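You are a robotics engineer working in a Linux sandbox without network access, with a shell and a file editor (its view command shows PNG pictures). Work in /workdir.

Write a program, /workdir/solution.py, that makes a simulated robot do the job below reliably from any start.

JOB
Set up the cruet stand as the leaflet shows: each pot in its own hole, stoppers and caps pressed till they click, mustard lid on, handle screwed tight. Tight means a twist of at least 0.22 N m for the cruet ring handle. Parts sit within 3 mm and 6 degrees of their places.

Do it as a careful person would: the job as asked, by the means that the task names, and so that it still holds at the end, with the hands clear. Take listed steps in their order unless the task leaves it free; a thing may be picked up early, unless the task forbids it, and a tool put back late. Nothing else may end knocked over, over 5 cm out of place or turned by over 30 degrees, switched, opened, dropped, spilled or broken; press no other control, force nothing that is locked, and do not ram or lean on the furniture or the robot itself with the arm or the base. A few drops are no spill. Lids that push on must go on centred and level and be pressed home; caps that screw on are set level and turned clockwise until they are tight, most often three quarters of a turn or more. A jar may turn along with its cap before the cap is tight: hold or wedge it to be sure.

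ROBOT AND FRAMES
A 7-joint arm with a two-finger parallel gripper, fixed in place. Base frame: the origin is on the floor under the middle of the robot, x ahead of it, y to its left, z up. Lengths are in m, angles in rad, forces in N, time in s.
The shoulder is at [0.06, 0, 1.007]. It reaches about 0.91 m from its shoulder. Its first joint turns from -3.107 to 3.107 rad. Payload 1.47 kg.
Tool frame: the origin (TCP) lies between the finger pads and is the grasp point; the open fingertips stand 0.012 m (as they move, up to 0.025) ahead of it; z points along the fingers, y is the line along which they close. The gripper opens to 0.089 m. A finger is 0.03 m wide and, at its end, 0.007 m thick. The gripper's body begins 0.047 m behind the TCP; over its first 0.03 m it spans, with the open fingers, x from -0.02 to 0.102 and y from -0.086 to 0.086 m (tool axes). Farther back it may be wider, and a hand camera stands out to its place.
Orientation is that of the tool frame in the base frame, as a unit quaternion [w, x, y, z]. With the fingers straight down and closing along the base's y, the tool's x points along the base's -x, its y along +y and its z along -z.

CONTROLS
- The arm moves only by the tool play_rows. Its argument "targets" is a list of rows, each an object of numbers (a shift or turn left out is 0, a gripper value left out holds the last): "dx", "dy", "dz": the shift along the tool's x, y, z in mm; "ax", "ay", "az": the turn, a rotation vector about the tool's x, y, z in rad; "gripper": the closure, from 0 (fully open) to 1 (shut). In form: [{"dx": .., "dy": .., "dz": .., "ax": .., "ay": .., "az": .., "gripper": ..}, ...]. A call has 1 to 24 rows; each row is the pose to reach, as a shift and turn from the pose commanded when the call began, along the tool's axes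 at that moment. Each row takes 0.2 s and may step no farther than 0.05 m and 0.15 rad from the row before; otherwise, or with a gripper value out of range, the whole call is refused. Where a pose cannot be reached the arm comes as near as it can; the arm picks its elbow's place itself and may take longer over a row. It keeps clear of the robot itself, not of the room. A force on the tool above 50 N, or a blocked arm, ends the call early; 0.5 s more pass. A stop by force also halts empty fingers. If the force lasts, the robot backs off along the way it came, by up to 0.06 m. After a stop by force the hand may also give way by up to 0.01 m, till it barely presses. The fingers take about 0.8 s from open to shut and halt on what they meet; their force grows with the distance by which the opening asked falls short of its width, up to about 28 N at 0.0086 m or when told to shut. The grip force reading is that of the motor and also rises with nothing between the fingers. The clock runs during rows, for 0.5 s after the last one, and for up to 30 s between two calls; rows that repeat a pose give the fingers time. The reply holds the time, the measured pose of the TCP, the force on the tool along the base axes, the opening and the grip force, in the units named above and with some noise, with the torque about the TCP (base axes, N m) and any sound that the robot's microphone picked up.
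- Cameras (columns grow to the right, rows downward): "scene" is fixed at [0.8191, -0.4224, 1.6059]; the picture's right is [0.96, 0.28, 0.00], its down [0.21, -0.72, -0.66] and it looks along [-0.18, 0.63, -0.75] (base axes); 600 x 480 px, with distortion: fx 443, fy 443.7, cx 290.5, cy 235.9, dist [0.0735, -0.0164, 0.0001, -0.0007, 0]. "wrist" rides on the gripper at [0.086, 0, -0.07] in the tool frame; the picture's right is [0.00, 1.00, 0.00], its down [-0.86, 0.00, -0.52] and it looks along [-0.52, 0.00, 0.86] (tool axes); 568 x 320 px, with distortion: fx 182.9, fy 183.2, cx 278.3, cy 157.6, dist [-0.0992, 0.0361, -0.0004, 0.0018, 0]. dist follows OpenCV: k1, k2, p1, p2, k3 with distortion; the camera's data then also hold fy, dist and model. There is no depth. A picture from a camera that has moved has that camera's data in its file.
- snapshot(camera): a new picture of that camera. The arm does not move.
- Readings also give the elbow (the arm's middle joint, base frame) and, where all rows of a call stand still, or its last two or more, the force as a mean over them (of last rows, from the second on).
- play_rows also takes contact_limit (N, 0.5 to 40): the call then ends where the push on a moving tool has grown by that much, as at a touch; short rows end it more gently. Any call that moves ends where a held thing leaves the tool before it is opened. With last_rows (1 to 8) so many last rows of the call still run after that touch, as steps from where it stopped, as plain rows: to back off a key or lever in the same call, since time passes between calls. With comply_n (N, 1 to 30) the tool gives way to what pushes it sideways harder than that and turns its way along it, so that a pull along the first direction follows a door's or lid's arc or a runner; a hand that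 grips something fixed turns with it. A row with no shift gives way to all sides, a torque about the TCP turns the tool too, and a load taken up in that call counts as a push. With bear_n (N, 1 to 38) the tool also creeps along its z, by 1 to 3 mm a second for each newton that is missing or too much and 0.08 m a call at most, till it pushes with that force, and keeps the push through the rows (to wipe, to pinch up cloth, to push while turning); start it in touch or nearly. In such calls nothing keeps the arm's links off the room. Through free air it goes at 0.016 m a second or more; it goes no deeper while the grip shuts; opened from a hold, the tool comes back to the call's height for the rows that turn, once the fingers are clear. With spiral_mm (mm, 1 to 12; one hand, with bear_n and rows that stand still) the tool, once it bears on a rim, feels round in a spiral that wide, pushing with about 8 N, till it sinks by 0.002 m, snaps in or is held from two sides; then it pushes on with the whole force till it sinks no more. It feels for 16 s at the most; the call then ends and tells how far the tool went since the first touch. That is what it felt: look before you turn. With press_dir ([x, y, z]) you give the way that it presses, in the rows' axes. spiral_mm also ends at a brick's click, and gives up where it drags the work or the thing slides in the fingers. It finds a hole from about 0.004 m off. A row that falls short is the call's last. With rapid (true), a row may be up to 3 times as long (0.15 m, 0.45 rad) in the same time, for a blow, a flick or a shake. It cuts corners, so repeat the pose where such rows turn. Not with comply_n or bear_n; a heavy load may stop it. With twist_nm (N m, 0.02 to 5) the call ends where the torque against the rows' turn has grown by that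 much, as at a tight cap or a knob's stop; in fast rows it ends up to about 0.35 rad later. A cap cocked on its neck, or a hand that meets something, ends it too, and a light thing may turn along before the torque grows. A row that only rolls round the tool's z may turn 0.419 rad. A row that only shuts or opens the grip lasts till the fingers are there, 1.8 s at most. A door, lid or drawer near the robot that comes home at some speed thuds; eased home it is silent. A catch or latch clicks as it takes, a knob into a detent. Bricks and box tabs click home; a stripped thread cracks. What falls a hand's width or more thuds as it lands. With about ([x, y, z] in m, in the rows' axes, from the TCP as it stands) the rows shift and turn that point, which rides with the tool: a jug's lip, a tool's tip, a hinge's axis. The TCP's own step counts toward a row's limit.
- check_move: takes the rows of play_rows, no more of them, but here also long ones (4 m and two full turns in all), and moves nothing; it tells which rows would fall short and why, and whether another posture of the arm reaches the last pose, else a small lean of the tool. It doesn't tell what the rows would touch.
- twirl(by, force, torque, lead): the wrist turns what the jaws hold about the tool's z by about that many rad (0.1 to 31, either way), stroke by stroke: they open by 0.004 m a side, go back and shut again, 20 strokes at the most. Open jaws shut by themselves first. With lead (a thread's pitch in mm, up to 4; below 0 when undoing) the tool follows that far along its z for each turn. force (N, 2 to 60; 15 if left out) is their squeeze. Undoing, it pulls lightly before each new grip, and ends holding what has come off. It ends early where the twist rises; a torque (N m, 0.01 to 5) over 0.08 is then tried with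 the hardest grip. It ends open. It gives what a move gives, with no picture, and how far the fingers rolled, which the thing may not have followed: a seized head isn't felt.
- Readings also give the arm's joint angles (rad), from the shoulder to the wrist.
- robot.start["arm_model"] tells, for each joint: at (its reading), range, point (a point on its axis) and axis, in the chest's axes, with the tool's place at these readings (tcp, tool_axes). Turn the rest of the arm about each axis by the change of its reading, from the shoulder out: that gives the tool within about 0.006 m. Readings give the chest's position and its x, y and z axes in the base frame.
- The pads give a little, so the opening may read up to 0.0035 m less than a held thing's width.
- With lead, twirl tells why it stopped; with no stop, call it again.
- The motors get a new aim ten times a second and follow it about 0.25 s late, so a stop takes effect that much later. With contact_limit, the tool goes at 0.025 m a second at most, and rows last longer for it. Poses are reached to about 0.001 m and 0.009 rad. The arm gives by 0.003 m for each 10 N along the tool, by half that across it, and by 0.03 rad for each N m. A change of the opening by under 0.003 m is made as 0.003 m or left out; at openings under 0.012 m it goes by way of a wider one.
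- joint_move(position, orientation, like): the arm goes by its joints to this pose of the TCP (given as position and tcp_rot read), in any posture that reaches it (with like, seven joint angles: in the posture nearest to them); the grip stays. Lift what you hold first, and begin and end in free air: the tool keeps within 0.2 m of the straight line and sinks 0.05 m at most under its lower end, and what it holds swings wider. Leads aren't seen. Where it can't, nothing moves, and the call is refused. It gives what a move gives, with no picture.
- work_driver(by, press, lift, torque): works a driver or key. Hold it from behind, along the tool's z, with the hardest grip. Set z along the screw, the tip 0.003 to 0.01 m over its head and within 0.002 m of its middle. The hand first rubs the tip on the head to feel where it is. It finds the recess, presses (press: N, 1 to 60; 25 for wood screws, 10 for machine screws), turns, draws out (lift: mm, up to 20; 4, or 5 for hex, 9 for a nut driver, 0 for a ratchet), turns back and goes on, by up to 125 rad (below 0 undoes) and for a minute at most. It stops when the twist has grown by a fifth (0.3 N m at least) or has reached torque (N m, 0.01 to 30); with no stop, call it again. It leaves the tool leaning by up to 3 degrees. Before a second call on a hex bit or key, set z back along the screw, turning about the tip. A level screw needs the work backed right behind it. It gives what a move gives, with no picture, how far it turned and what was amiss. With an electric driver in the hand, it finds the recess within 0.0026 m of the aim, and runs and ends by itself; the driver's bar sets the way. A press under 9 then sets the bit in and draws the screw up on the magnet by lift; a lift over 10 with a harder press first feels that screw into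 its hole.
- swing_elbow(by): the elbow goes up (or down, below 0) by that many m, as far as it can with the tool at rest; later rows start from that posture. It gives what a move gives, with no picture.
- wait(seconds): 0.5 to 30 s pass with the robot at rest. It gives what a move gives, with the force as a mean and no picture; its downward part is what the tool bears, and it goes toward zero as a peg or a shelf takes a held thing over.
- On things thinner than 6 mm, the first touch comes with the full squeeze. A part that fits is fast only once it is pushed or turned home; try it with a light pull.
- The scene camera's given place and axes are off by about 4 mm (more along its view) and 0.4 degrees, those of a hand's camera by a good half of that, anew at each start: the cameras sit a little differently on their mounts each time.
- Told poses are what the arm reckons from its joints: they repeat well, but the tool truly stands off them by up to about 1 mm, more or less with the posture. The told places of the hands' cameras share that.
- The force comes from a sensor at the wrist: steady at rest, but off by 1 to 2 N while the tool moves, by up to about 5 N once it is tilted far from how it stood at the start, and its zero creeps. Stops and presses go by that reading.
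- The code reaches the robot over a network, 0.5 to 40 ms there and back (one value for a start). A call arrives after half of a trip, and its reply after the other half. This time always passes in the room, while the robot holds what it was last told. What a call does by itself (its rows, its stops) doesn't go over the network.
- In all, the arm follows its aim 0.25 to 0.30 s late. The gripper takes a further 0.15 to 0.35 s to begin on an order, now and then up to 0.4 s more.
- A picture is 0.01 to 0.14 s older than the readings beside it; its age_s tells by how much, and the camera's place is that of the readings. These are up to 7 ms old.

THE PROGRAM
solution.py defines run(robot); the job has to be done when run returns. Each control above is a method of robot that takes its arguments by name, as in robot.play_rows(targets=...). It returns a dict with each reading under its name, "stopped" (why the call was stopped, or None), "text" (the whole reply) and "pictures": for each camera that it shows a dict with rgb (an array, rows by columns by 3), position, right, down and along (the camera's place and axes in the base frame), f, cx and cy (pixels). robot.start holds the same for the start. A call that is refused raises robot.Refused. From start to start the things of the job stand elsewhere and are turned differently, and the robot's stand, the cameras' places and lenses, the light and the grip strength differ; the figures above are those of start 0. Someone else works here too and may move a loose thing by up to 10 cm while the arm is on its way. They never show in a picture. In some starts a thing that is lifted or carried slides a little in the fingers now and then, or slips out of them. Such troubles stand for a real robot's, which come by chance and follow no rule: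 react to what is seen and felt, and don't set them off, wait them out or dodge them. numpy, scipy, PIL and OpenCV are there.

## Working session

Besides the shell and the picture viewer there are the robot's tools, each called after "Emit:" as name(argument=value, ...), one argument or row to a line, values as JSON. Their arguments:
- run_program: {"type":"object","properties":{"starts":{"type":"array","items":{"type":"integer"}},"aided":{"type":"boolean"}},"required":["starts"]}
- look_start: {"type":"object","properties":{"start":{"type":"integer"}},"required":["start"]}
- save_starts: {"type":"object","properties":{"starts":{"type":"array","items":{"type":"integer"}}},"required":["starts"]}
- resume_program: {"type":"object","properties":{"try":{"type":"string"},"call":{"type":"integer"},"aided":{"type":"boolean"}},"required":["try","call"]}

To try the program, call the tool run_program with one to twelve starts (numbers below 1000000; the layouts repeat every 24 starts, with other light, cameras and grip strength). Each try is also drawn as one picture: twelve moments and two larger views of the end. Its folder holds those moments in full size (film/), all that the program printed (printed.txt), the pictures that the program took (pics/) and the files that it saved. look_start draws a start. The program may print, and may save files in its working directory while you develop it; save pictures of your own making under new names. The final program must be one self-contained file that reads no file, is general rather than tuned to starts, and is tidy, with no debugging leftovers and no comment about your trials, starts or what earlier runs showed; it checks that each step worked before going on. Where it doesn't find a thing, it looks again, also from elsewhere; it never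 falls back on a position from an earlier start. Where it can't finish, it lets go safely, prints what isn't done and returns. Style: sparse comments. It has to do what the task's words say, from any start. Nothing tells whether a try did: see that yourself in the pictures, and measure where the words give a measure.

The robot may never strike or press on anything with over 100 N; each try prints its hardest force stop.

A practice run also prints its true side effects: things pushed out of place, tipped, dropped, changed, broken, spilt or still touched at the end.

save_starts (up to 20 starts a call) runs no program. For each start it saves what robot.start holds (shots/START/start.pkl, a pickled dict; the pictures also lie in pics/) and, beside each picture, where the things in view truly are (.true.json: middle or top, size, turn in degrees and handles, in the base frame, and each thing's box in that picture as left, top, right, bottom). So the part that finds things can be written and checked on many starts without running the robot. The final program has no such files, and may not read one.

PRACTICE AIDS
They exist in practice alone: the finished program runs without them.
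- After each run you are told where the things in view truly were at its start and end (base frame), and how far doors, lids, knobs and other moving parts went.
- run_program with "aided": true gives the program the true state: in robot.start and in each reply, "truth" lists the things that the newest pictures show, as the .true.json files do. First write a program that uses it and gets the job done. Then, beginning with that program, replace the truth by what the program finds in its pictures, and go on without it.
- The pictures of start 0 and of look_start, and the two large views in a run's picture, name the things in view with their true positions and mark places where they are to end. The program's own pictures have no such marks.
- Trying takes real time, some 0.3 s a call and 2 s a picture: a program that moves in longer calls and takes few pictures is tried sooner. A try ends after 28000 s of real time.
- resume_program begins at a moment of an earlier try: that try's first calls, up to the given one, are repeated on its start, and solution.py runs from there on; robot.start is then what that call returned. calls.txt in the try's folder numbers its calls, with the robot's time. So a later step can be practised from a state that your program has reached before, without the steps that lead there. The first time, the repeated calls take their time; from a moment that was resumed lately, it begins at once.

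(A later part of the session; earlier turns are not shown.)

```bash
cd /workdir/dev; ls; cat /tmp/l1.txt /tmp/l2.txt | tail -30; ps aux | grep python | head; export OPENBLAS_NUM_THREADS=1; python3 -c "import p8_job; print('ok')"; wc -l p*.py
```

```text
__pycache__
brief.sh
build.py
cal0.py
devlog.py
e1.py
e2.py
e3.py
e4.py
e5.py
e6.py
e7.py
ed.py
geo0.py
kin0.py
label.py
mc.py
mh.py
mine.py
mk1.py
mk2.py
mk3.py
ml.py
mlk.py
mo.py
mont.py
moves.py
mp.py
p1_base.py
p2_shapes.py
p3_arm.py
p4_view.py
p5_fit.py
p6_eyes.py
p7_plan.py
p8_job.py
seated.sh
shp.py
shp2.py
slides.py
stub.txt
t1.py
t10.py
t11.py
t12.py
t13.py
t14.py
t15.py
t16.py
t17.py
t2.py
t3.py
t4.py
t5.py
t6.py
t7.py
t8.py
t9.py
teach.py
train.py
train_old.py
truth.py
Traceback (most recent call last):
  File "/workdir/dev/mk3.py", line 2, in <module>
    from label import *
  File "/workdir/dev/label.py", line 2, in <module>
    from truth import *
  File "/workdir/dev/truth.py", line 1, in <module>
    from p3_arm import *
  File "/workdir/dev/p3_arm.py", line 63, in <module>
    class Refused(Trouble):
                  ^^^^^^^
NameError: name 'Trouble' is not defined
agent    19767  0.0  0.0   4320  2640 ?        S    10:22   0:00 grep python
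ok
  153 p1_base.py
  172 p2_shapes.py
  232 p3_arm.py
  126 p4_view.py
  293 p5_fit.py
  271 p6_eyes.py
  255 p7_plan.py
  424 p8_job.py
 1926 total
```

```bash
cd /workdir/dev; cat p8_job.py
```

```text
from p7_plan import *  # DEV


# ---------------------------------------------------------------- the job

@dataclass
class Step:
    kind: str
    host: str
    seat: tuple  # in mm on the host
    entry: float  # how far above the seat the part may first touch
    press: float = 0.0  # how far above the seat it may stay till it is pressed or screwed down
    part: Thing = None
    looks: int = 2  # how many of the looks on the way down show the stand well
    tight: bool = False  # it would go no farther
    fast: bool = False  # it has clicked in, or run down its thread

    def __str__(self):
        return f'the {self.kind} on the {self.host}'

    def done(self):
        return self.part is not None and self.part.placed


def leaflet_steps():
    def pots(*kinds):
        return [Step(kind, 'gallery', (*SEATS[kind][:2], -28), 0.034) for kind in kinds]

    return [Step('sleeve', 'foot', (0, 0, 22), 0.076), Step('gallery', 'foot', (0, 0, 50), 0.048),
            *pots('mustard', 'pepper', 'salt'), Step('lid', 'mustard', (0, 0, 47), 0.007, 0.002),
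            *[Step('cap', host, (0, 0, 56), 0.008, 0.006) for host in ('pepper', 'salt')], *pots('vinegar', 'oil'),
            *[Step('stopper', host, (0, 0, 103), 0.011, 0.004) for host in ('vinegar', 'oil')],
            Step('handle', 'gallery', (0, 0, 30), 0.018, 0.008)]


MISHAPS = (Trouble, ValueError, IndexError)  # the last two come of pictures that show too little to fit
PUSH = {'lid': 15, 'cap': 30, 'stopper': 30}  # N, with the part still in the fingers
TIGHT = 0.42  # N m, well above what is asked and well below what the thread bears
FARTHEST = 0.678  # from the shoulder, where the hand can still stand upright over the ring


def fingertip_grips(kind):
    """Poses with the shut fingertips just over the part's top."""
    lean = np.arange(-30, 31, 10) * DEG
    R = rot(np.outer(np.pi - lean, [0, 1, 0]))
    touch = np.c_[-0.015 * np.sign(lean), 0 * lean, np.full(len(lean), tip_depth(0))]
    return Grips(frame(R, touch - R[:, :, 2] * (KINDS[kind].height + 0.006)), np.abs(lean), 0.0)


class Job:
    def __init__(self, robot):
        self.things, self.steps = [], leaflet_steps()
        self.arm = Arm(robot, self.things)
        self.eyes, self.planner = Eyes(self.arm), Planner(self.arm)
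        self.origin = None  # where the held part was taken from

    def run(self):
        self.persist(self.eyes.survey, 3)
        self.clear_foot()
        for _ in range(4):
            try:
                for step in self.left():
                    log('=========', step)  # DEV
                    self.persist(lambda: self.complete(step), 5)
                why = Trouble('the parts do not stay on the stand')
            except MISHAPS as trouble:
                why = trouble
            self.persist(self.inspect, 3)
            if not self.left():
                return self.withdraw()
        raise why

    def left(self):
        return [step for step in self.steps if not step.done()]

    def inspect(self):
        """Looks the whole stand over; a part that is missing has to be put on again."""
        views = self.eyes.examine_stand(3)
        for step in filter(Step.done, self.steps):
            seen = [presence(view, step.part, self.eyes.others(step.part)) for view in views]
            log('  inspect', step.kind, np.round(seen, 2).tolist())  # DEV
            if max((share for visible, share in seen if visible > 0.3), default=1) < 0.25:
                step.part.placed = step.tight = step.fast = False

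    def persist(self, action, attempts):
        for left in reversed(range(attempts)):
            try:
                return action()
            except MISHAPS as trouble:
                log('TROUBLE', trouble, log_trace(trouble))  # DEV
                self.get_clear()
                if not left:
                    raise

    def get_clear(self):
        """Lets go of whatever is not being carried, and lifts the hand."""
        with contextlib.suppress(Trouble):
            if not self.arm.held and self.arm.squeezing:
                self.arm.grip(self.arm.width + 0.012)
            if self.arm.T[2, 3] < TABLE + 0.25:
                self.arm.nudge(UP * 0.05, contact_limit=15)

    def withdraw(self):
        if self.arm.held:
            self.set_down()
        if self.things:
            self.eyes.glance(self.eyes.stand.middle, 0.42)

    def host(self, step):
        return self.eyes.named(step.host)[0]

    def seat(self, step):
        return self.host(step).T @ frame(p=np.multiply(step.seat, MM))

    def seats(self, step):
        return self.seat(step)[None] if step.kind == 'gallery' else self.seat(step) @ TURNS

    def choose(self, step):
        loose = [thing for thing in self.eyes.named(step.kind) if not thing.placed]
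        if not loose:
            loose = [self.eyes.search(step.kind, self.eyes.stand.middle, self.things)]
            self.things += loose
        return loose[0]

    def complete(self, step):
        """Works on the step till a look shows that it is done."""
        part = step.part = step.part if step.part in self.things else self.choose(step)
        for _ in range(7):
            if self.arm.held:
                self.set_down()
            self.bring_in_reach()
            views = self.eyes.examine(part, seat=self.seat(step)[:3, 3])
            if not self.eyes.notice(views, part):
                continue
            if norm(part.T[:3, 3] - self.seat(step)[:3, 3]) < 0.03 and self.eyes.follow_stand(views) > 5 * MM:
                self.eyes.examine_stand()
                continue
            off, tilt = self.misfit(step)
            log('  off seat', off / MM, 'tilt %.0f' % (tilt / DEG), step.tight, step.fast)  # DEV
            if step.fast and norm(off) < 0.015:  # what was heard and felt is surer than what is seen
                part.T, off, tilt = shifted(part.T, -off), 0 * off, 0.0
            if (step.tight or step.fast or not step.press) and norm(off * [0.7, 0.7, 1]) < 3 * MM and tilt < 6 * DEG:
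                part.T, part.placed = standing(part, 1, self.seat(step)[2, 3]).T, True
                return
            if step.press and norm(off[:2]) < 4 * MM and off[2] < step.press + 3 * MM and tilt < 15 * DEG:
                (self.screw if part.kind == 'handle' else self.press)(step)
            elif self.in_the_way(step):
                self.move_aside(self.in_the_way(step)[0])
            else:
                self.move(step, views)
        raise Trouble(f'{step} does not stay in place')

    def misfit(self, step):
        """How far the part's middle is from its place, and how much the part leans."""
        part = step.part
        off, tilt = part.middle - Thing(part.kind, self.seat(step)).middle, angle_between(part.axis, UP)
        if part.kind == 'sleeve':
            tilt = min(tilt, np.pi - tilt)
        elif part.kind == 'stopper' and tilt < 40 * DEG:  # its head hardly shows a lean, and the neck allows none
            tilt = 0.0
        return off, tilt

    def loose(self, step):
        return [thing for thing in self.things if thing.kind in PARTS and not thing.placed and thing is not step.part]

    def in_the_way(self, step):
        path = np.vstack([Thing(step.kind, shifted(self.seat(step), UP * height)).skin(600)
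                          for height in np.linspace(0, step.entry + 0.02, 6)])
        return [thing for thing in self.loose(step) if thing.distance(path).min() < 3 * MM]

    def clear_foot(self):
        """Takes away what leans on the foot, before the gallery covers it."""
        for thing in self.loose(self.steps[0]):
            if self.eyes.stand.distance(thing.skin(300)).min() < 6 * MM:
                with contextlib.suppress(*MISHAPS):
                    self.persist(lambda: self.move_aside(thing), 2)

    def move_aside(self, thing):
        if self.arm.held:
            self.set_down()
        views = self.eyes.examine(thing)
        plan = self.planner.aside(thing)
        if not plan:
            raise Trouble(f'the {thing.kind} cannot be taken out of the way')
        self.pick(thing, plan[0], views)
        self.set_down(plan[1])

    def move(self, step, views):
        part, seats = step.part, self.seats(step)
        step.looks, step.tight, step.fast = 2, False, False
        plan = self.planner.plan(part, seats, step.entry + 0.04, 2 if step.press else 1)
        if not plan:
            near = [thing for thing in self.loose(step) if thing.distance(part.middle) < 0.07]
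            if not near:
                raise Trouble(f'the {part.kind} cannot be gripped where it is')
            return self.move_aside(min(near, key=lambda thing: thing.distance(part.middle)))
        self.pick(part, plan[0], views)
        if plan[1] is seats:
            self.insert(step)
        else:
            self.set_down(plan[1])

    def hover(self, way):
        arm = self.arm
        if way.opening < arm.width:
            arm.grip(way.opening)
        T = shifted(way.T, way.away * HOVER)
        arm.travel(T, arm.chain.inverse(T[None], way.q)[0][0])
        if way.opening > arm.width + 2 * MM:
            arm.grip(way.opening)

    def grasp(self, part, way, views):
        arm, before = self.arm, part.T
        log_way('grasp', way)  # DEV
        self.hover(way)
        self.eyes.confirm(part, views)
        part.T = part.T @ inv(before) @ way.pose
        T = part.T @ inv(way.hold)
        try:
            arm.line(shifted(T, way.away * 0.6 * HOVER))
            arm.line(shifted(T, way.away * 2 * MM), 0.005, contact_limit=5)
            if norm((arm.T - T)[:3, 3]) > 5 * MM:
                raise Trouble(f'the hand met something at the {part.kind}')
            arm.reach(T, contact_limit=5)
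            arm.grip(0)
            if abs(arm.width + MM - way.width) > 3.5 * MM:
                raise Trouble(f'the fingers missed the {part.kind}')
        except Trouble:
            arm.grip(way.opening)
            arm.line(shifted(T, way.away * HOVER))
            raise

    def pick(self, part, way, views):
        arm = self.arm
        self.grasp(part, way, views)
        hold = inv(arm.T) @ part.T
        hold[:3, :3] = swing(hold[:3, 2], hold[:3, 2] * [1, 0, 1]) @ hold[:3, :3]
        hold[1, 3] = 0
        if part.kind == 'gallery':
            hold[:3, :3] = swing(way.hold[:3, 2], hold[:3, 2]) @ way.hold[:3, :3]
        arm.held, arm.hold, arm.taken, self.origin = part, hold, hold, arm.T @ hold
        log_held(self.eyes)  # DEV
        arm.nudge(UP * 0.05, step=0.012)
        self.eyes.look()

    def carry(self, way, rise):
        T = shifted(way.T, UP * rise)
        self.arm.travel(T, self.arm.chain.inverse(T[None], way.q)[0][0])

    def release(self, way):
        arm = self.arm
        arm.held = None
        arm.grip(way.opening)
        arm.nudge(way.away * HOVER, step=0.012)

    def set_down(self, poses=None):
        """Puts the held part on the table, in one of the poses if it can be."""
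        arm, part = self.arm, self.arm.held
        spots = [*self.planner.rests(part), *self.planner.rests(part, (180,))]
        options = [] if poses is None else [(poses, np.array([0, 2, 4, 6, 9]) * MM)]
        options += [(poses, [drop * MM]) for drop in (0, 3, 7, 15) for spot in spots for poses in spot]
        options.append((self.origin[None], np.array([0, 3, 7, 15]) * MM))
        way = next(filter(None, itertools.starmap(self.planner.placing, options)), None)
        if not way:
            raise Trouble(f'there is no place to put the {part.kind} down')
        log_way('set down', way)  # DEV
        self.carry(way, 0.05)
        arm.reach(shifted(way.T, UP * 0.012), 2 * MM)
        arm.line(shifted(way.T, -UP * MM), 0.002, contact_limit=3)
        self.release(way)

    def aim(self, step, way, views):
        """The tool's pose with the part in its seat, by a new look at both; none if they are not as planned."""
        views.append(self.eyes.look())
        host, before = self.host(step), self.eyes.stand.skin(20)
        if len(views) <= step.looks and self.eyes.follow_stand(views) > 5 * MM:
            self.arm.nudge(UP * 0.04)
            self.eyes.examine_stand()
            if norm(self.eyes.stand.skin(20) - before).max() < 4 * MM:
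                step.looks = len(views) - 1
            return None
        if host.kind in TURNED and len(views) == 1:  # from lower down the held part hides it
            was = host.T  # DEV
            refine(host, views, self.eyes.others(host), SNUG)
            log('  host moved', (host.T - was)[:3, 3] / MM, log_error(host))  # DEV
        seat = self.seat(step)
        T = (seat if step.kind == 'gallery' else frame(way.pose[:3, :3], seat[:3, 3])) @ inv(self.arm.hold)
        change = norm((T - way.T)[:3, 3] * [1, 1, 0.5]) + 0.05 * norm(rotvec((inv(way.T) @ T)[:3, :3]))
        return T if change < 5 * MM else None

    def insert(self, step):
        arm = self.arm
        for _ in range(5):
            way = self.planner.placing(self.seats(step), (0, 2.5 * MM), step.entry + 0.04, 2 if step.press else 1)
            if not way:
                break
            log_way('insert', way)  # DEV
            self.carry(way, step.entry + 0.04)
            views = []
            for above in (0.008, 0.003):
                T = self.aim(step, way, views)
                if T is None:
                    break
                arm.reach(shifted(T, UP * (step.entry + above)), 0.5 * MM, contact_limit=6)
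            else:
                if self.lower(step, T):
                    return self.release(way)
                arm.line(shifted(T, UP * (step.entry + 0.04)), 0.01)
        raise Trouble(f'{step} does not go in')

    def lower(self, step, T):
        """Lowers the held part into its seat, feeling for the way if it stops short."""
        arm = self.arm
        log_held(self.eyes)  # DEV
        zero, clicks = arm.force, arm.clicks
        for force, feel in ((5, 0), (10, 0), (5, 4), (5, 6)):
            if feel:
                if norm((arm.T - T)[:2, 3]) > MM:
                    arm.nudge(UP * 2 * MM)
                    arm.line(shifted(T, UP * (left + MM)), contact_limit=3)
                arm.call('play_rows', targets=[{}] * 3, bear_n=8, spiral_mm=feel, press_dir=(-UP @ arm.T[:3, :3]).tolist())
            arm.ease(zero)
            arm.nudge(UP * (T[2, 3] - arm.T[2, 3] - 2 * MM), step=0.003, contact_limit=force, comply_n=2.5)
            left = arm.T[2, 3] - T[2, 3]
            log('  lowered', force, feel, 'left', (arm.T - T)[:3, 3] / MM, arm.force - zero)  # DEV
            if left < (step.press + 1.5 * MM if step.press else 6 * MM):
                break
        else:
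            return False
        if step.kind in PUSH and arm.clicks == clicks:
            arm.push(PUSH[step.kind], zero, max(left, 0) + 3 * MM)
        step.fast = step.kind in PUSH and arm.clicks > clicks
        step.tight = step.kind == 'lid' and arm.T[2, 3] < T[2, 3] + 1.5 * MM
        arm.ease(zero)
        return True

    def press(self, step):
        """Presses the part home with the shut fingertips."""
        arm, part = self.arm, step.part
        top = standing(part, 1, part.middle[2] - KINDS[part.kind].height / 2)
        ways = cheapest(Stance(arm, part, fingertip_grips(part.kind), top.T @ TURNS, 0.02))[1]
        if not ways:
            raise Trouble(f'{step} cannot be reached to press it')
        log_way('press', ways[0])  # DEV
        arm.grip(0)
        self.carry(ways[0], 0.03)
        self.eyes.confirm(part, [])
        arm.reach(ways[0].T)
        zero, clicks = arm.force, arm.clicks
        arm.nudge(-UP * 0.012, step=0.002, contact_limit=4)
        step.tight = arm.clicks > clicks or arm.push(36, zero, step.press + 3 * MM) > 30
        step.fast = arm.clicks > clicks
        arm.ease(zero)
        arm.nudge(UP * 0.04)

    def screw(self, step):
        """Turns the ring, half a turn at a time, till it is tight."""
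        arm, handle = self.arm, step.part
        T = frame(tool_rot(heading(handle.T[:3, 0])), handle.at(0.11))
        (q,), _ = arm.chain.postures(T[None])
        windows = np.array([0, -0.6, 0.6, -1.2, 1.2])[:, None] + np.linspace(-np.pi / 2, np.pi / 2, 13)
        postures = np.c_[np.tile(q[:6], (windows.size, 1)), windows.ravel()]
        links, tools = arm.chain.balls(postures)
        gaps = clearance(np.concatenate([moved(tools, hand_balls(0.075)), links], 1), self.eyes.others(handle), 0.015)
        first, *_, last = windows[gaps.reshape(windows.shape).min(1).argmax()]
        q[6] = first + (q[6] - first) % np.pi
        T = arm.chain.forward(q[None])[0][0]
        self.grasp(handle, Way(T, inv(T) @ handle.T, 2 * RING_WIRE, 0.04, UP, q), [])
        zero, turned, gently, firm = arm.twist(), 0.0, 0, 0
        while firm < 2 and turned < 14 * np.pi:
            if arm.q[6] > last + (0.4 if gently else -0.1):
                arm.grip(0.075)
                arm.roll(-np.pi, 0.39)
                arm.grip(0)
            before = arm.q[6]
            if gently:
                arm.roll(0.04, 0.02)
                twist = arm.twist() - zero
                firm, gently = firm + (twist > TIGHT), gently - (twist < 0.12)
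                log('  twist %.2f' % twist)  # DEV
            elif arm.roll(last - before, 0.2, twist_nm=0.15)['stopped']:
                gently = 8
            turned += arm.q[6] - before
        log('  turned %.2f' % (turned / 2 / np.pi))  # DEV
        step.tight = firm >= 2
        step.fast = step.tight and turned > 5 * np.pi
        arm.grip(0.04)
        arm.nudge(UP * 0.05)

    def bring_in_reach(self):
        """Slides the stand nearer if the ring could not be turned where it stands."""
        arm, stand = self.arm, self.eyes.stand
        if norm((stand.middle - arm.chain.shoulder)[:2]) < FARTHEST:
            return
        views = self.eyes.examine_stand()
        foot, loose = self.eyes.named('foot')[0], [thing for thing in self.things if not thing.placed]
        length, way = grid(np.arange(0.005, 0.13, 0.005), np.arange(-60, 61, 15) * DEG)
        shifts = length[:, None] * level(heading(arm.chain.shoulder - stand.middle) + way)
        shifts = shifts[norm((stand.middle + shifts - arm.chain.shoulder)[:, :2]) < FARTHEST - 0.008][:40]
        path = foot.skin(1500) + shifts[:, None, None] * np.array([0.4, 0.7, 1])[:, None, None]
        gaps = clearance(as_balls(path), loose, 0.006, 0).min(1)
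        ways = cheapest(self.planner.stances(stand, stand.T[None], 0.01)[0])[1]
        if not len(shifts) or gaps.max() < MM or not ways:
            return
        self.grasp(stand, ways[0], views)
        before = arm.T
        arm.nudge(shifts[gaps.argmax()], step=0.005, contact_limit=25)
        self.eyes.move_stand(shifted(stand.T, (arm.T - before)[:3, 3] * [1, 1, 0]))
        self.release(ways[0])
        self.eyes.examine_stand()


def run(robot):
    job = Job(robot)
    dev_start(job)  # DEV
    try:
        job.run()
        print('The cruet stand is set up.')
    except MISHAPS as trouble:
        with contextlib.suppress(*MISHAPS):
            job.withdraw()
        print(f'Stopped because {trouble}. Not done: {", ".join(map(str, job.left())) or "the last check"}.')
    finally:  # DEV
        dev_end(job)  # DEV
```

```bash
cd /workdir/dev; cat p6_eyes.py
```

```text
from p5_fit import *  # DEV


# ---------------------------------------------------------------- keeping track of the things

PARTS = ('sleeve', 'mustard', 'pepper', 'salt', 'lid', 'cap', 'cap', 'vinegar', 'oil', 'stopper', 'stopper', 'handle')
# Stations of a sweep over the table: bearing from the shoulder, reach, the camera's heading against the bearing, tilt.
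SWEEP = ((85, 0.53, -90, -10), (55, 0.53, -90, -10), (25, 0.53, -90, -10), (-20, 0.53, 90, -10), (10, 0.53, 90, -10),
         (40, 0.53, 90, -10), (40, 0.5, -20, 15), (0, 0.5, 20, 15))
FIELD = (np.array([0.42, 0.25]), 0.7)  # middle and half width of the square in which things are looked for


class Eyes:
    """Keeps the things' poses up to date from the wrist camera."""

    def __init__(self, arm):
        self.arm, self.things, self.segment, self.mount = arm, arm.things, Segmenter(), np.eye(4)
        self.camera = inv(arm.T) @ camera_pose(arm.robot.start['pictures']['wrist'])

    def others(self, thing):
        return [other for other in self.things if other is not thing and other is not self.arm.held]

    def named(self, kind):
        return [thing for thing in self.things if thing.kind == kind]

    @property
    def stand(self):
        """The part of the stand that is best seen."""
        return next(thing for kind in ('gallery', 'foot') for thing in self.named(kind) if thing.placed)

    def look(self):
        picture, held = self.arm.robot.snapshot(camera='wrist')['pictures']['wrist'], self.arm.held
        tool = camera_pose(picture) @ inv(self.camera)
        view = View(picture, self.segment(picture['rgb'][:ROWS]), tool, self.arm.width, self.mount)
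        if held:
            self.check_hold(view)
            view.carried = [Thing(held.kind, tool @ self.arm.hold)]
        log_view(self, picture, view)  # DEV
        return view

    def glance(self, point, distance, earlier=(), about=None):
        """Looks at the point from a free place, and from another side than the earlier views did."""
        yaw, tilt, right, down, far = grid(np.arange(16) * 22.5 * DEG, np.array([-20, 0, 20, 40]) * DEG,
                                           [-0.45, 0, 0.45], [-0.6, -0.45] if self.arm.held else [-0.3, -0.05],
                                           [1, 1.25, 1.6])
        R, ray = tool_rot(yaw, tilt), unit(np.c_[right, down, np.ones_like(far)])
        T = frame(R, point - (R @ apply(self.camera, ray * distance * far[:, None])[..., None])[..., 0])
        back = unit((T @ self.camera)[:, :3, 3] - point)
        cost = 2.5 * (far - 1) + 0.6 * np.abs(right) + 0.4 * np.abs(tilt) + np.abs(angle_between(back, UP) - 0.6)
        cost += 2 * hidden(point, back, distance * far, self.others(about))
        for view in earlier:
            cost += 4 * short_of(angle_between(back, view.T[:3, 3] - point), 50 * DEG) ** 2
            cost += 0.3 * R[:, :, 0] @ view.tool[:3, 0]
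        q, reached = self.arm.chain.postures(T)
        cost += 0.35 * np.abs(q - self.arm.q)[:, :6].max(1) + 0.08 * np.abs(q - self.arm.q)[:, 6]
        cost[~reached | (self.arm.gaps(q, self.arm.body())[0] < 0.025)] = np.inf
        for i in np.argsort(cost)[:8]:
            if np.isfinite(cost[i]) and self.arm.route(q[i]):
                self.arm.travel(T[i], q[i])
                return self.look()
        raise Trouble('there is no place to look from')

    def glances(self, point, distance, count, about=None):
        views = []
        for _ in range(count):
            views.append(self.glance(point, distance, views, about))
        return views

    def open_wide(self):
        """Gets the empty fingers out of the camera's sight."""
        arm = self.arm
        if not arm.held and arm.width < OPEN - 0.005 and arm.gaps(arm.q[None], hand_balls(OPEN))[0] > 0.01:
            arm.grip(OPEN)

    def sweep(self, turn=0.0):
        views = []
        self.open_wide()
        for bearing, reach, facing, tilt in SWEEP:
            bearing = (bearing + turn) * DEG
            place = self.arm.chain.shoulder * [1, 1, 0] + reach * level(bearing) + UP * (TABLE + 0.38)
            self.arm.travel(frame(tool_rot(bearing + facing * DEG, tilt * DEG), place))
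            views.append(self.look())
        return views

    def survey(self):
        """Finds everything, and how the camera really sits on the hand."""
        self.arm.floor = TABLE + KINDS['leaflet'].height
        self.arm.nudge(UP * max(0.0, TABLE + 0.35 - self.arm.T[2, 3]))
        views = []
        for turn in (0, 12, -12):
            views += self.sweep(turn)
            found = self.take_stock(views)
            if {'foot', 'leaflet', 'gallery'} <= {thing.kind for thing in found}:
                break
        else:
            raise Trouble('the foot, the gallery and the leaflet are not all to be found')
        self.things[:], self.arm.floor = found, TABLE
        log_things(self, 'survey')  # DEV
        foot = self.named('foot')[0]
        foot.placed = True
        views += self.examine(foot, 4)
        shown = {thing: [view for view in views if presence(view, thing, self.others(thing))[1] > 0.5]
                 for thing in self.things if thing.label in ('foot', 'gallery', 'board')}
        for scales in ((6, 4, 3, 2), (2, 1.5, 1.2, 1.2)):
            fit([Edges(thing, shown[thing], self.others(thing), leeway_of(thing.kind)) for thing in shown if shown[thing]],
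                scales, self.mount)
        log('mount', self.mount[:3, 3] / MM, rotvec(self.mount[:3, :3]) / MM)  # DEV
        for thing in self.things:
            if thing.kind == 'leaflet':
                slide_to_cover(thing, views, self.others(thing))
            elif thing not in shown:
                refine(thing, views, self.others(thing), most=60)
        log_things(self, 'calibrated')  # DEV

    def take_stock(self, views):
        found, low, high = [], Votes(views, *FIELD, 0.12), Votes(views, *FIELD, 0.27)
        for kind in ('foot', 'leaflet', 'gallery'):
            found += self.find(kind, high if kind == 'leaflet' else low, found)
        boards = [[identify(kind, T, views, found)[:2] for kind in BOARDS] for T in low.spots('rack', 2)]
        if len(boards) == 2:
            pairs = (boards[0][0], boards[1][1]), (boards[0][1], boards[1][0])
            found += [board for board, _ in max(pairs, key=lambda pair: pair[0][1] + pair[1][1])]
        for kind in PARTS:
            found += self.find(kind, low, found)
        return found

    @staticmethod
    def find(kind, votes, others, lift=None, enough=0.25):
        """The best thing of that kind in the votes' views that is not among the others, in a list."""
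        spots = votes.spots(kind, 2 + 2 * (kind in PARTS), 0.016 * (kind == 'gallery') if lift is None else lift)
        twins = [other.middle for other in others if other.kind == kind]
        found = [identify(kind, T, votes.views, others)[:2] for T in spots]
        log('  find', kind, [(np.round(t.middle, 3), round(a, 2)) for t, a in found])  # DEV
        found = [(thing, agreement) for thing, agreement in found if agreement > enough
                 and all(norm(thing.middle - twin) > 1.7 * KINDS[kind].radius for twin in twins)]
        return [max(found, key=lambda pair: pair[1])[0]] if found else []

    def search(self, kind, point, others, lift=None):
        """Looks for a thing round the point, then all over the table."""
        self.open_wide()
        found = self.find(kind, Votes(self.glances(point, 0.3, 3), point, 0.25, 0.17), others, lift, 0.35)
        for turn in (6, -15):
            found = found or self.find(kind, Votes(self.sweep(turn), *FIELD, 0.17), others, lift)
        if not found:
            raise Trouble(f'the {kind} is nowhere to be seen')
        return found[0]

    def seek(self, thing):
        """Finds a thing again that is not where it was."""
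        log('SEEK', thing.kind)  # DEV
        if thing is not self.stand:
            thing.T, thing.lost = self.search(thing.kind, thing.middle, self.others(thing)).T, False
            return
        loose = [other for other in self.others(thing) if not other.placed]
        T = self.search(thing.kind, thing.middle, loose, thing.T[2, 3] - TABLE).T
        turns = T @ turn_z(np.array([0, np.pi]))
        T = turns[(turns[:, :3, 0] @ thing.T[:3, 0]).argmax()] if thing.kind == 'gallery' else T
        self.move_stand(frame(rot(UP * heading(T[:3, 0])), [*T[:2, 3], thing.T[2, 3]]))

    def move_stand(self, T):
        change = T @ inv(self.stand.T)
        for thing in self.things:
            if thing.placed:
                thing.T = change @ thing.T

    def follow_stand(self, views):
        """Fits the stand anew; gives how far it has moved, which is infinite if it is not there."""
        stand, others = self.stand, self.others(self.stand)
        still = refine(Thing(stand.kind, stand.T), views, others, STILL)
        free = refine(Thing(stand.kind, stand.T), views, others, FLAT, (8, 5, 3, 2, 1.5, 1.2, 1.2))
        agreement = Patch(free, views[-1:], others).agreement
        now = free if agreement(free) > agreement(still) + 0.04 else still
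        shift = norm(now.skin(20) - stand.skin(20)).max()
        log('  stand %s %.2f %.2f shift %.1f' % (stand.kind, agreement(still), agreement(free), shift / MM), log_error(now))  # DEV
        if agreement(now) < 0.6:
            return np.inf
        self.move_stand(now.T)
        return shift

    def examine_stand(self, count=2):
        for _ in range(5):
            views = self.glances(self.stand.middle, 0.24, count, self.stand)
            shift = self.follow_stand(views)
            if shift < 5 * MM:
                return views
            if shift == np.inf:
                self.seek(self.stand)
        raise Trouble('the stand cannot be made out')

    def examine(self, thing, count=2, seat=None):
        """Fixes a thing's pose from close by, and gives the views; looks for it if it is not there."""
        views, tried, missed, bound = [], [], 0, KINDS[thing.kind].bound
        for lost in [other for other in self.things if other.lost]:
            self.recover(lost, lost is thing)
        for _ in range(count + 9):
            view = self.glance(thing.middle, 0.125 + bound, tried[-4:], thing)
            tried.append(view)
            if presence(view, thing, self.others(thing))[1] < (0.6 if bound > 0.1 else 0.2):
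                missed += 1
                if missed % 2 == 0:
                    self.seek(thing)
                    views = []
                continue
            views.append(view)
            if len(views) < 2:
                continue
            found, agreement, lead = identify(thing.kind, thing.T, views, self.others(thing), seat)
            shared, either = Patch(found, views, self.others(thing)).overlaps(found).T
            each, thing.T = shared / (either + 3), found.T
            log('  examine %s %.2f lead %.2f' % (thing.kind, agreement, lead), each.round(2), log_error(thing))  # DEV
            if each.min() < 0.6 * each.max() or agreement < 0.45:
                del views[each.argmin()]
            elif len(views) >= count and (lead > 0.04 or len(views) >= 4):
                return views
        raise Trouble(f'the {thing.kind} cannot be made out')

    def notice(self, views, subject):
        """Updates the neighbours from the views; tells whether all of them are still there."""
        gone = []
        for thing in self.others(subject):
            if thing.label in ('board', 'leaflet') or thing.placed and thing is not self.stand:
                continue
            near = [view for view in views if norm(thing.middle - view.T[:3, 3]) < 0.38]
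            seen = [(view, *presence(view, thing, self.others(thing))) for view in near]
            seen = [(view, share) for view, visible, share in seen if visible > (0.25 if thing.placed else 0.7)]
            if seen and max(share for _, share in seen) < (0.5 if thing.placed else 0.12):
                gone.append(thing)
            elif len(seen) > 1 and thing.kind in PARTS and norm(thing.middle - subject.middle) < 0.16:
                found, agreement, _ = identify(thing.kind, thing.T, [view for view, _ in seen], self.others(thing))
                if agreement > 0.5:
                    thing.T = found.T
        for thing in gone:
            self.recover(thing, thing.placed)
        return not gone

    def recover(self, thing, needed):
        try:
            self.seek(thing)
        except Trouble:
            if needed:
                raise
            self.things.remove(thing)  # it is looked for again when its turn comes

    def confirm(self, thing, views):
        """Looks once more before the fingers go round the thing."""
        view, others = self.look(), self.others(thing)
        if presence(view, thing, others)[0] < 0.4:
            return
        now = refine(Thing(thing.kind, thing.T), [view], others, LEVEL * [1, 1, 1, 1, 1, 0.01], (8, 5, 3, 2, 1.5))
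        before, after = map(Patch(now, [view], others).agreement, (thing, now))
        log('  confirm %.2f %.2f shift %.1f' % (before, after, norm(now.middle - thing.middle) / MM))  # DEV
        if max(before, after) < 0.35 or norm(now.middle - thing.middle) > 3.5 * MM and after > before + 0.15:
            raise Trouble(f'the {thing.kind} is not where it was')
        refine(thing, views + [view], others, LEVEL if abs(thing.axis[2]) > 0.9999 else FREE)
        log('  confirmed', log_error(thing))  # DEV

    def check_hold(self, view):
        """Corrects the pose of the held part in the fingers, where it may have slid down."""
        arm, (_, closing, ahead) = self.arm, view.tool[:3, :3].T
        down = unit(closing * closing[2] - UP + 1e-3 * ahead)
        axes, taken = np.c_[np.cross(closing, down), closing, down], Thing(arm.held.kind, view.tool @ arm.taken)
        firm = refine(Thing(taken.kind, taken.T), [view], [], np.array([3e-4, 1e-4, 3e-4, 0.002, 0.01, 0.002]), axes=axes)
        slid = refine(Thing(taken.kind, taken.T), [view], [], np.array([1e-4, 1e-4, 0.004, 0.002, 0.004, 0.002]),
                      (10, 6, 4, 3, 2, 1.5), axes=axes)
        agreement = Patch(firm, [view], [], 45).agreement
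        log_hold(self, view, firm, slid, (agreement(firm), agreement(slid)))  # DEV
        if 3 * MM < norm(slid.middle - taken.middle) < 0.012 and agreement(slid) > max(agreement(taken) + 0.03, 0.65):
            arm.hold = arm.taken = inv(view.tool) @ slid.T
        elif norm(firm.middle - taken.middle) < 2 * MM and agreement(firm) > 0.65:
            arm.hold = inv(view.tool) @ firm.T
        arm.held.T = arm.T @ arm.hold
```

```bash
cd /workdir/dev; cat p3_arm.py; cat /tmp/l1.txt | tail -3; echo ---; cat /tmp/l2.txt | tail -3; ps aux | grep mk3 | head -3; ls ../runs | grep -E '02[89]'
```

```text
from p2_shapes import *  # DEV


# ---------------------------------------------------------------- the arm

class Chain:
    """The arm's kinematics, for many postures at once."""

    def __init__(self, start):
        model, chest = start['arm_model'], np.array(start['chest position'])
        self.zero = np.array(model['at'])
        self.low, self.high = np.array(model['range']).T + [[0.12], [-0.12]]
        self.low[3], self.high[3] = 0.62, 2.75  # short of a straight and of a folded elbow
        self.points, self.axes = np.array(model['point']) + chest, unit(np.array(model['axis']))
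        self.tool = frame(np.array(model['tool_axes']).T, np.array(model['tcp']) + chest)
        self.cross, self.shoulder = np.cross(np.eye(3), self.axes[:, None]), self.points[1]

    def forward(self, q):
        R, t = np.eye(3), np.zeros((len(q), 3))
        points, axes = np.empty((2, len(q), 7, 3))
        for i, K in enumerate(self.cross):
            points[:, i], axes[:, i] = R @ self.points[i] + t, R @ self.axes[i]
            turn = (q[:, i] - self.zero[i])[:, None, None]
            R = R @ (np.eye(3) + np.sin(turn) * K + (1 - np.cos(turn)) * (K @ K))
            t = points[:, i] - R @ self.points[i]
        return frame(R, t) @ self.tool, points, axes

    def inverse(self, T, q, rounds=12, settle=0.0):
        """Postures near q for the tool poses T, and which are reached; settle draws the elbow upright."""
        q = np.array(np.broadcast_to(q, (len(T), 7)))
        for k in range(rounds):
            now, points, axes = self.forward(q)
            error = np.hstack([T[:, :3, 3] - now[:, :3, 3], 0.3 * rotvec((T @ inv(now))[:, :3, :3])])
            J = np.concatenate([np.cross(axes, now[:, None, :3, 3] - points), 0.3 * axes], 2)
            Jt = J.transpose(0, 2, 1)
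            wish = -settle * (k < rounds - 4) * q * [0, 0, 1, 0, 0.15, 0, 0]
            rest = error[..., None] - Jt @ wish[..., None]
            step = wish + (J @ np.linalg.solve(Jt @ J + 2e-4 * np.eye(6), rest))[..., 0]
            q += step / np.maximum(1, np.abs(step).max(1, keepdims=True) / 0.6)
            q[:, :6] = np.clip(q[:, :6], self.low[:6], self.high[:6])
        if settle:
            q[:, 6] = (q[:, 6] + np.pi) % (2 * np.pi) - np.pi
        return q, (norm(error) < 0.7 * MM) & (np.abs(q[:, 6]) < self.high[6]) & (off_axis(T[:, :3, 3]) > BODY)

    def postures(self, T):
        bearing = heading(T[:, :3, 3] - 0.25 * T[:, :3, 2] - self.shoulder)
        q = np.tile([0, 0.3, 0, 1.7, 0, 1.1, 0], (len(T), 1))
        q[:, 0] = bearing
        x = (inv(self.forward(q)[0]) @ T)[:, :3, :3]
        q[:, 6] = np.arctan2(x[:, 1, 0] - x[:, 0, 1], x[:, 0, 0] + x[:, 1, 1])
        return self.inverse(T, q, 20, 0.4)

    def balls(self, q):
        """The wrist and the forearm as balls, and the tool's pose."""
        T, points, axes = self.forward(q)
        wrist, forearm = points[:, 5:6], axes[:, 4:5]
        back = forearm * np.sign(((points[:, 3:4] - wrist) * forearm).sum(-1, keepdims=True))
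        p = np.concatenate([wrist + axes[:, 5:6] * np.array([[-0.04], [0.04]]),
                            wrist + back * np.arange(0.05, 0.36, 0.05)[:, None]], 1)
        return as_balls(p, 0.062), T


class Refused(Trouble):
    """The robot did not take a call."""


class Arm:
    """Moves the robot, clear of the things that are known."""

    def __init__(self, robot, things):
        self.robot, self.things, self.chain = robot, things, Chain(robot.start)
        self.floor, self.squeezing, self.clicks = TABLE, False, 0
        self.held = self.hold = self.taken = None  # the part in the fingers, its pose there, and that pose when taken
        self.take(robot.start)

    def take(self, reply):
        w, x, y, z = reply['tcp_rot']
        self.T = frame(Rotation.from_quat([x, y, z, w]).as_matrix(), reply['position'])
        self.q, self.width = np.array(reply['joint angles']), reply['gripper_width']
        self.force = np.array(reply.get('mean force', reply['ft_force']))
        if self.held:
            self.held.T = self.T @ self.hold

    def call(self, name, **args):
        try:
            reply = getattr(self.robot, name)(**args)
        except self.robot.Refused as why:
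            log('   REFUSED', name, why)  # DEV
            raise Refused(f'{name} was refused: {why}') from None
        self.take(reply)
        self.clicks += bool(re.search('heard:.*(snap|click)', reply['text']))
        log_reply(name, args, reply)  # DEV
        if self.held and 'left the tool' in (reply['stopped'] or ''):
            self.lose()
        return reply

    def lose(self):
        part, self.held = self.held, None
        part.T, part.lost = shifted(part.T, UP * (TABLE + KINDS[part.kind].radius - part.middle[2])), True
        raise Trouble(f'the {part.kind} slipped out')

    def grip(self, width):
        self.squeezing = width == 0
        return self.call('play_rows', targets=[{'gripper': float(np.clip(1 - width / OPEN, 0, 1))}])

    def line(self, T, step=0.03, **options):
        """A straight move; the reply tells whether it was stopped."""
        while True:
            D = inv(self.T) @ T
            way = np.r_[D[:3, 3] / MM, rotvec(D[:3, :3])]
            count = int(np.ceil(max(norm(D[:3, 3]) / step, norm(way[3:]) / 0.12, 1)))
            rows = [dict(zip(('dx', 'dy', 'dz', 'ax', 'ay', 'az'), (way * (i + 1) / count).tolist()))
                    for i in range(min(count, 24))]
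            before = self.T
            reply = self.call('play_rows', targets=rows, **options)
            if count <= 24 or reply['stopped'] or norm((self.T - before)[:3, 3]) < step:
                return reply

    def reach(self, T, within=0.6 * MM, **options):
        """A straight move through free air that has to arrive."""
        for _ in range(3):
            stopped = self.line(T, **options)['stopped']
            off = inv(self.T) @ T
            miss = norm(off[:3, 3]) + 0.08 * norm(rotvec(off[:3, :3]))
            if stopped or miss < within:
                break
        if miss > within + 3 * MM:
            raise Trouble(f'the hand did not get there ({stopped or "out of reach"})')

    def nudge(self, by, **options):
        return self.line(shifted(self.T, by), **options)

    def roll(self, angle, step, **options):
        count = min(int(np.ceil(abs(angle) / step)), 24)
        return self.call('play_rows', targets=[{'az': angle * (i + 1) / count} for i in range(count)], **options)

    def twist(self):
        return np.mean([self.call('wait', seconds=0.5)['moment'][2] for _ in range(3)])

    def sag(self):
        """The way in which to push so that the tool, as the arm gives, goes straight down."""
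        return -UP - 0.25 * unit((self.T[:3, 3] - self.chain.shoulder) * [1, 1, 0])

    def push(self, force, zero, depth):
        """Presses down till something clicks, or the force or the depth is reached; gives the greatest force."""
        lowest, clicks, most = self.T[2, 3] - depth, self.clicks, 0.0
        for _ in range(14):
            load = self.force - zero
            most = max(most, load[2])
            if load[2] > force or self.T[2, 3] < lowest or self.clicks > clicks:
                break
            down = min(0.005, 0.001 + 0.0004 * (force - load[2]))
            if self.nudge(self.sag() * down + load * [1, 1, 0] * 0.15 * MM, step=0.002)['stopped']:
                break
        return most

    def ease(self, zero):
        """Backs off till the tool barely presses."""
        for _ in range(4):
            load = self.force - zero
            if load[2] < 3:
                break
            self.nudge(-self.sag() * (load[2] - 1) * 0.5 * MM + load * [1, 1, 0] * 0.15 * MM, step=0.005)

    def body(self):
        """The hand and what it holds, as balls in the tool frame."""
        parts = [hand_balls(self.width)]
        if self.held:
            parts.append(as_balls(Thing(self.held.kind, self.hold).skin(300), 2 * MM))
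        return np.vstack(parts)

    def gaps(self, q, body):
        """How clear the postures are, and where they put the tool."""
        links, T = self.chain.balls(q)
        others = [thing for thing in self.things if thing is not self.held]
        return clearance(np.concatenate([moved(T, body), links], 1), others, floor=self.floor), T[:, :3, 3]

    @staticmethod
    def between(a, b, step):
        count = int(np.ceil(max(np.abs(b - a)[:6].max(), abs(b - a)[6] / 4, 1e-6) / step))
        return a + np.linspace(0, 1, count + 1)[1:, None] * (b - a)

    def route(self, goal):
        """Postures that lead to the goal, straight or over raised stations; none if there is no way."""
        body, ends = self.body(), np.array([self.q, goal])
        end_gaps, end_points = self.gaps(ends, body)

        def free(a, b, step=0.02):
            gaps, points = self.gaps(self.between(a, b, step), body)
            need = end_gaps - 2 * MM + 0.15 * norm(points[:, None] - end_points)
            return (gaps >= np.minimum(need.min(1), 0.025)).all()

        if free(self.q, goal):
            return [goal]
        stations = []
        for q, T in zip(ends, self.chain.forward(ends)[0]):
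            up, back = grid([0, 0.03, 0.07, 0.12, 0.2, 0.3], [0, 0.04, 0.12, 0.25])
            inward = unit((self.chain.shoulder - T[:3, 3]) * [1, 1, 0])
            postures, reached = self.chain.inverse(shifted(T, np.outer(up, UP) + np.outer(back, inward)), q)
            stations.append([(cost, p) for cost, p, ok in zip(up + 1.5 * back, postures, reached) if ok and free(q, p)])
        for (_, a), (_, b) in sorted(itertools.product(*stations), key=lambda pair: pair[0][0] + pair[1][0]):
            if free(a, b, 0.15) and free(a, b):
                return [a, b, goal]
        return []

    def travel(self, T, goal=None):
        """Goes by the joints to a pose in free air."""
        if goal is None:
            (goal,), (reached,) = self.chain.postures(T[None])
            if not reached:
                raise Trouble('a pose is out of reach')
        last, stations = self.q, self.route(goal)
        if not stations:
            raise Trouble('there is no free way')
        for station in stations:
            if np.abs(station - last).max() > 3e-3:
                for q in self.between(last, station, 0.9):
                    self.swing_to(q)
            last = station

    def swing_to(self, q):
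        T = self.chain.forward(q[None])[0][0]
        x, y, z, w = Rotation.from_matrix(T[:3, :3]).as_quat().tolist()
        try:
            stopped = self.call('joint_move', position=T[:3, 3].tolist(), orientation=[w, x, y, z],
                                like=q.tolist())['stopped']
        except Refused:
            for T in self.chain.forward(self.between(self.q, q, 0.25))[0]:
                self.reach(T, 10 * MM)
            return
        if stopped:
            raise Trouble(f'the arm was stopped: {stopped}')
028_start303 135 [-0.3 -1.3 -5.3] [-4.4  0.   0.9] med 0.46 y0 -0.6 sd 0.4 sleeve/90 0.82 gallery/4 0.84 stopper/92 0.61 handle/98 0.75
---
    class Refused(Trouble):
                  ^^^^^^^
NameError: name 'Trouble' is not defined
agent    19822  0.0  0.0   4320  2644 ?        S    10:22   0:00 grep mk3
028_start303
028_start304
028_start306
028_start307
028_start308
028_start309
028_start311
028_start329
029_start337
029_start338
029_start339
029_start340
029_start341
029_start342
029_start344
029_start345
029_start347
029_start349
029_start355
029_start356
```

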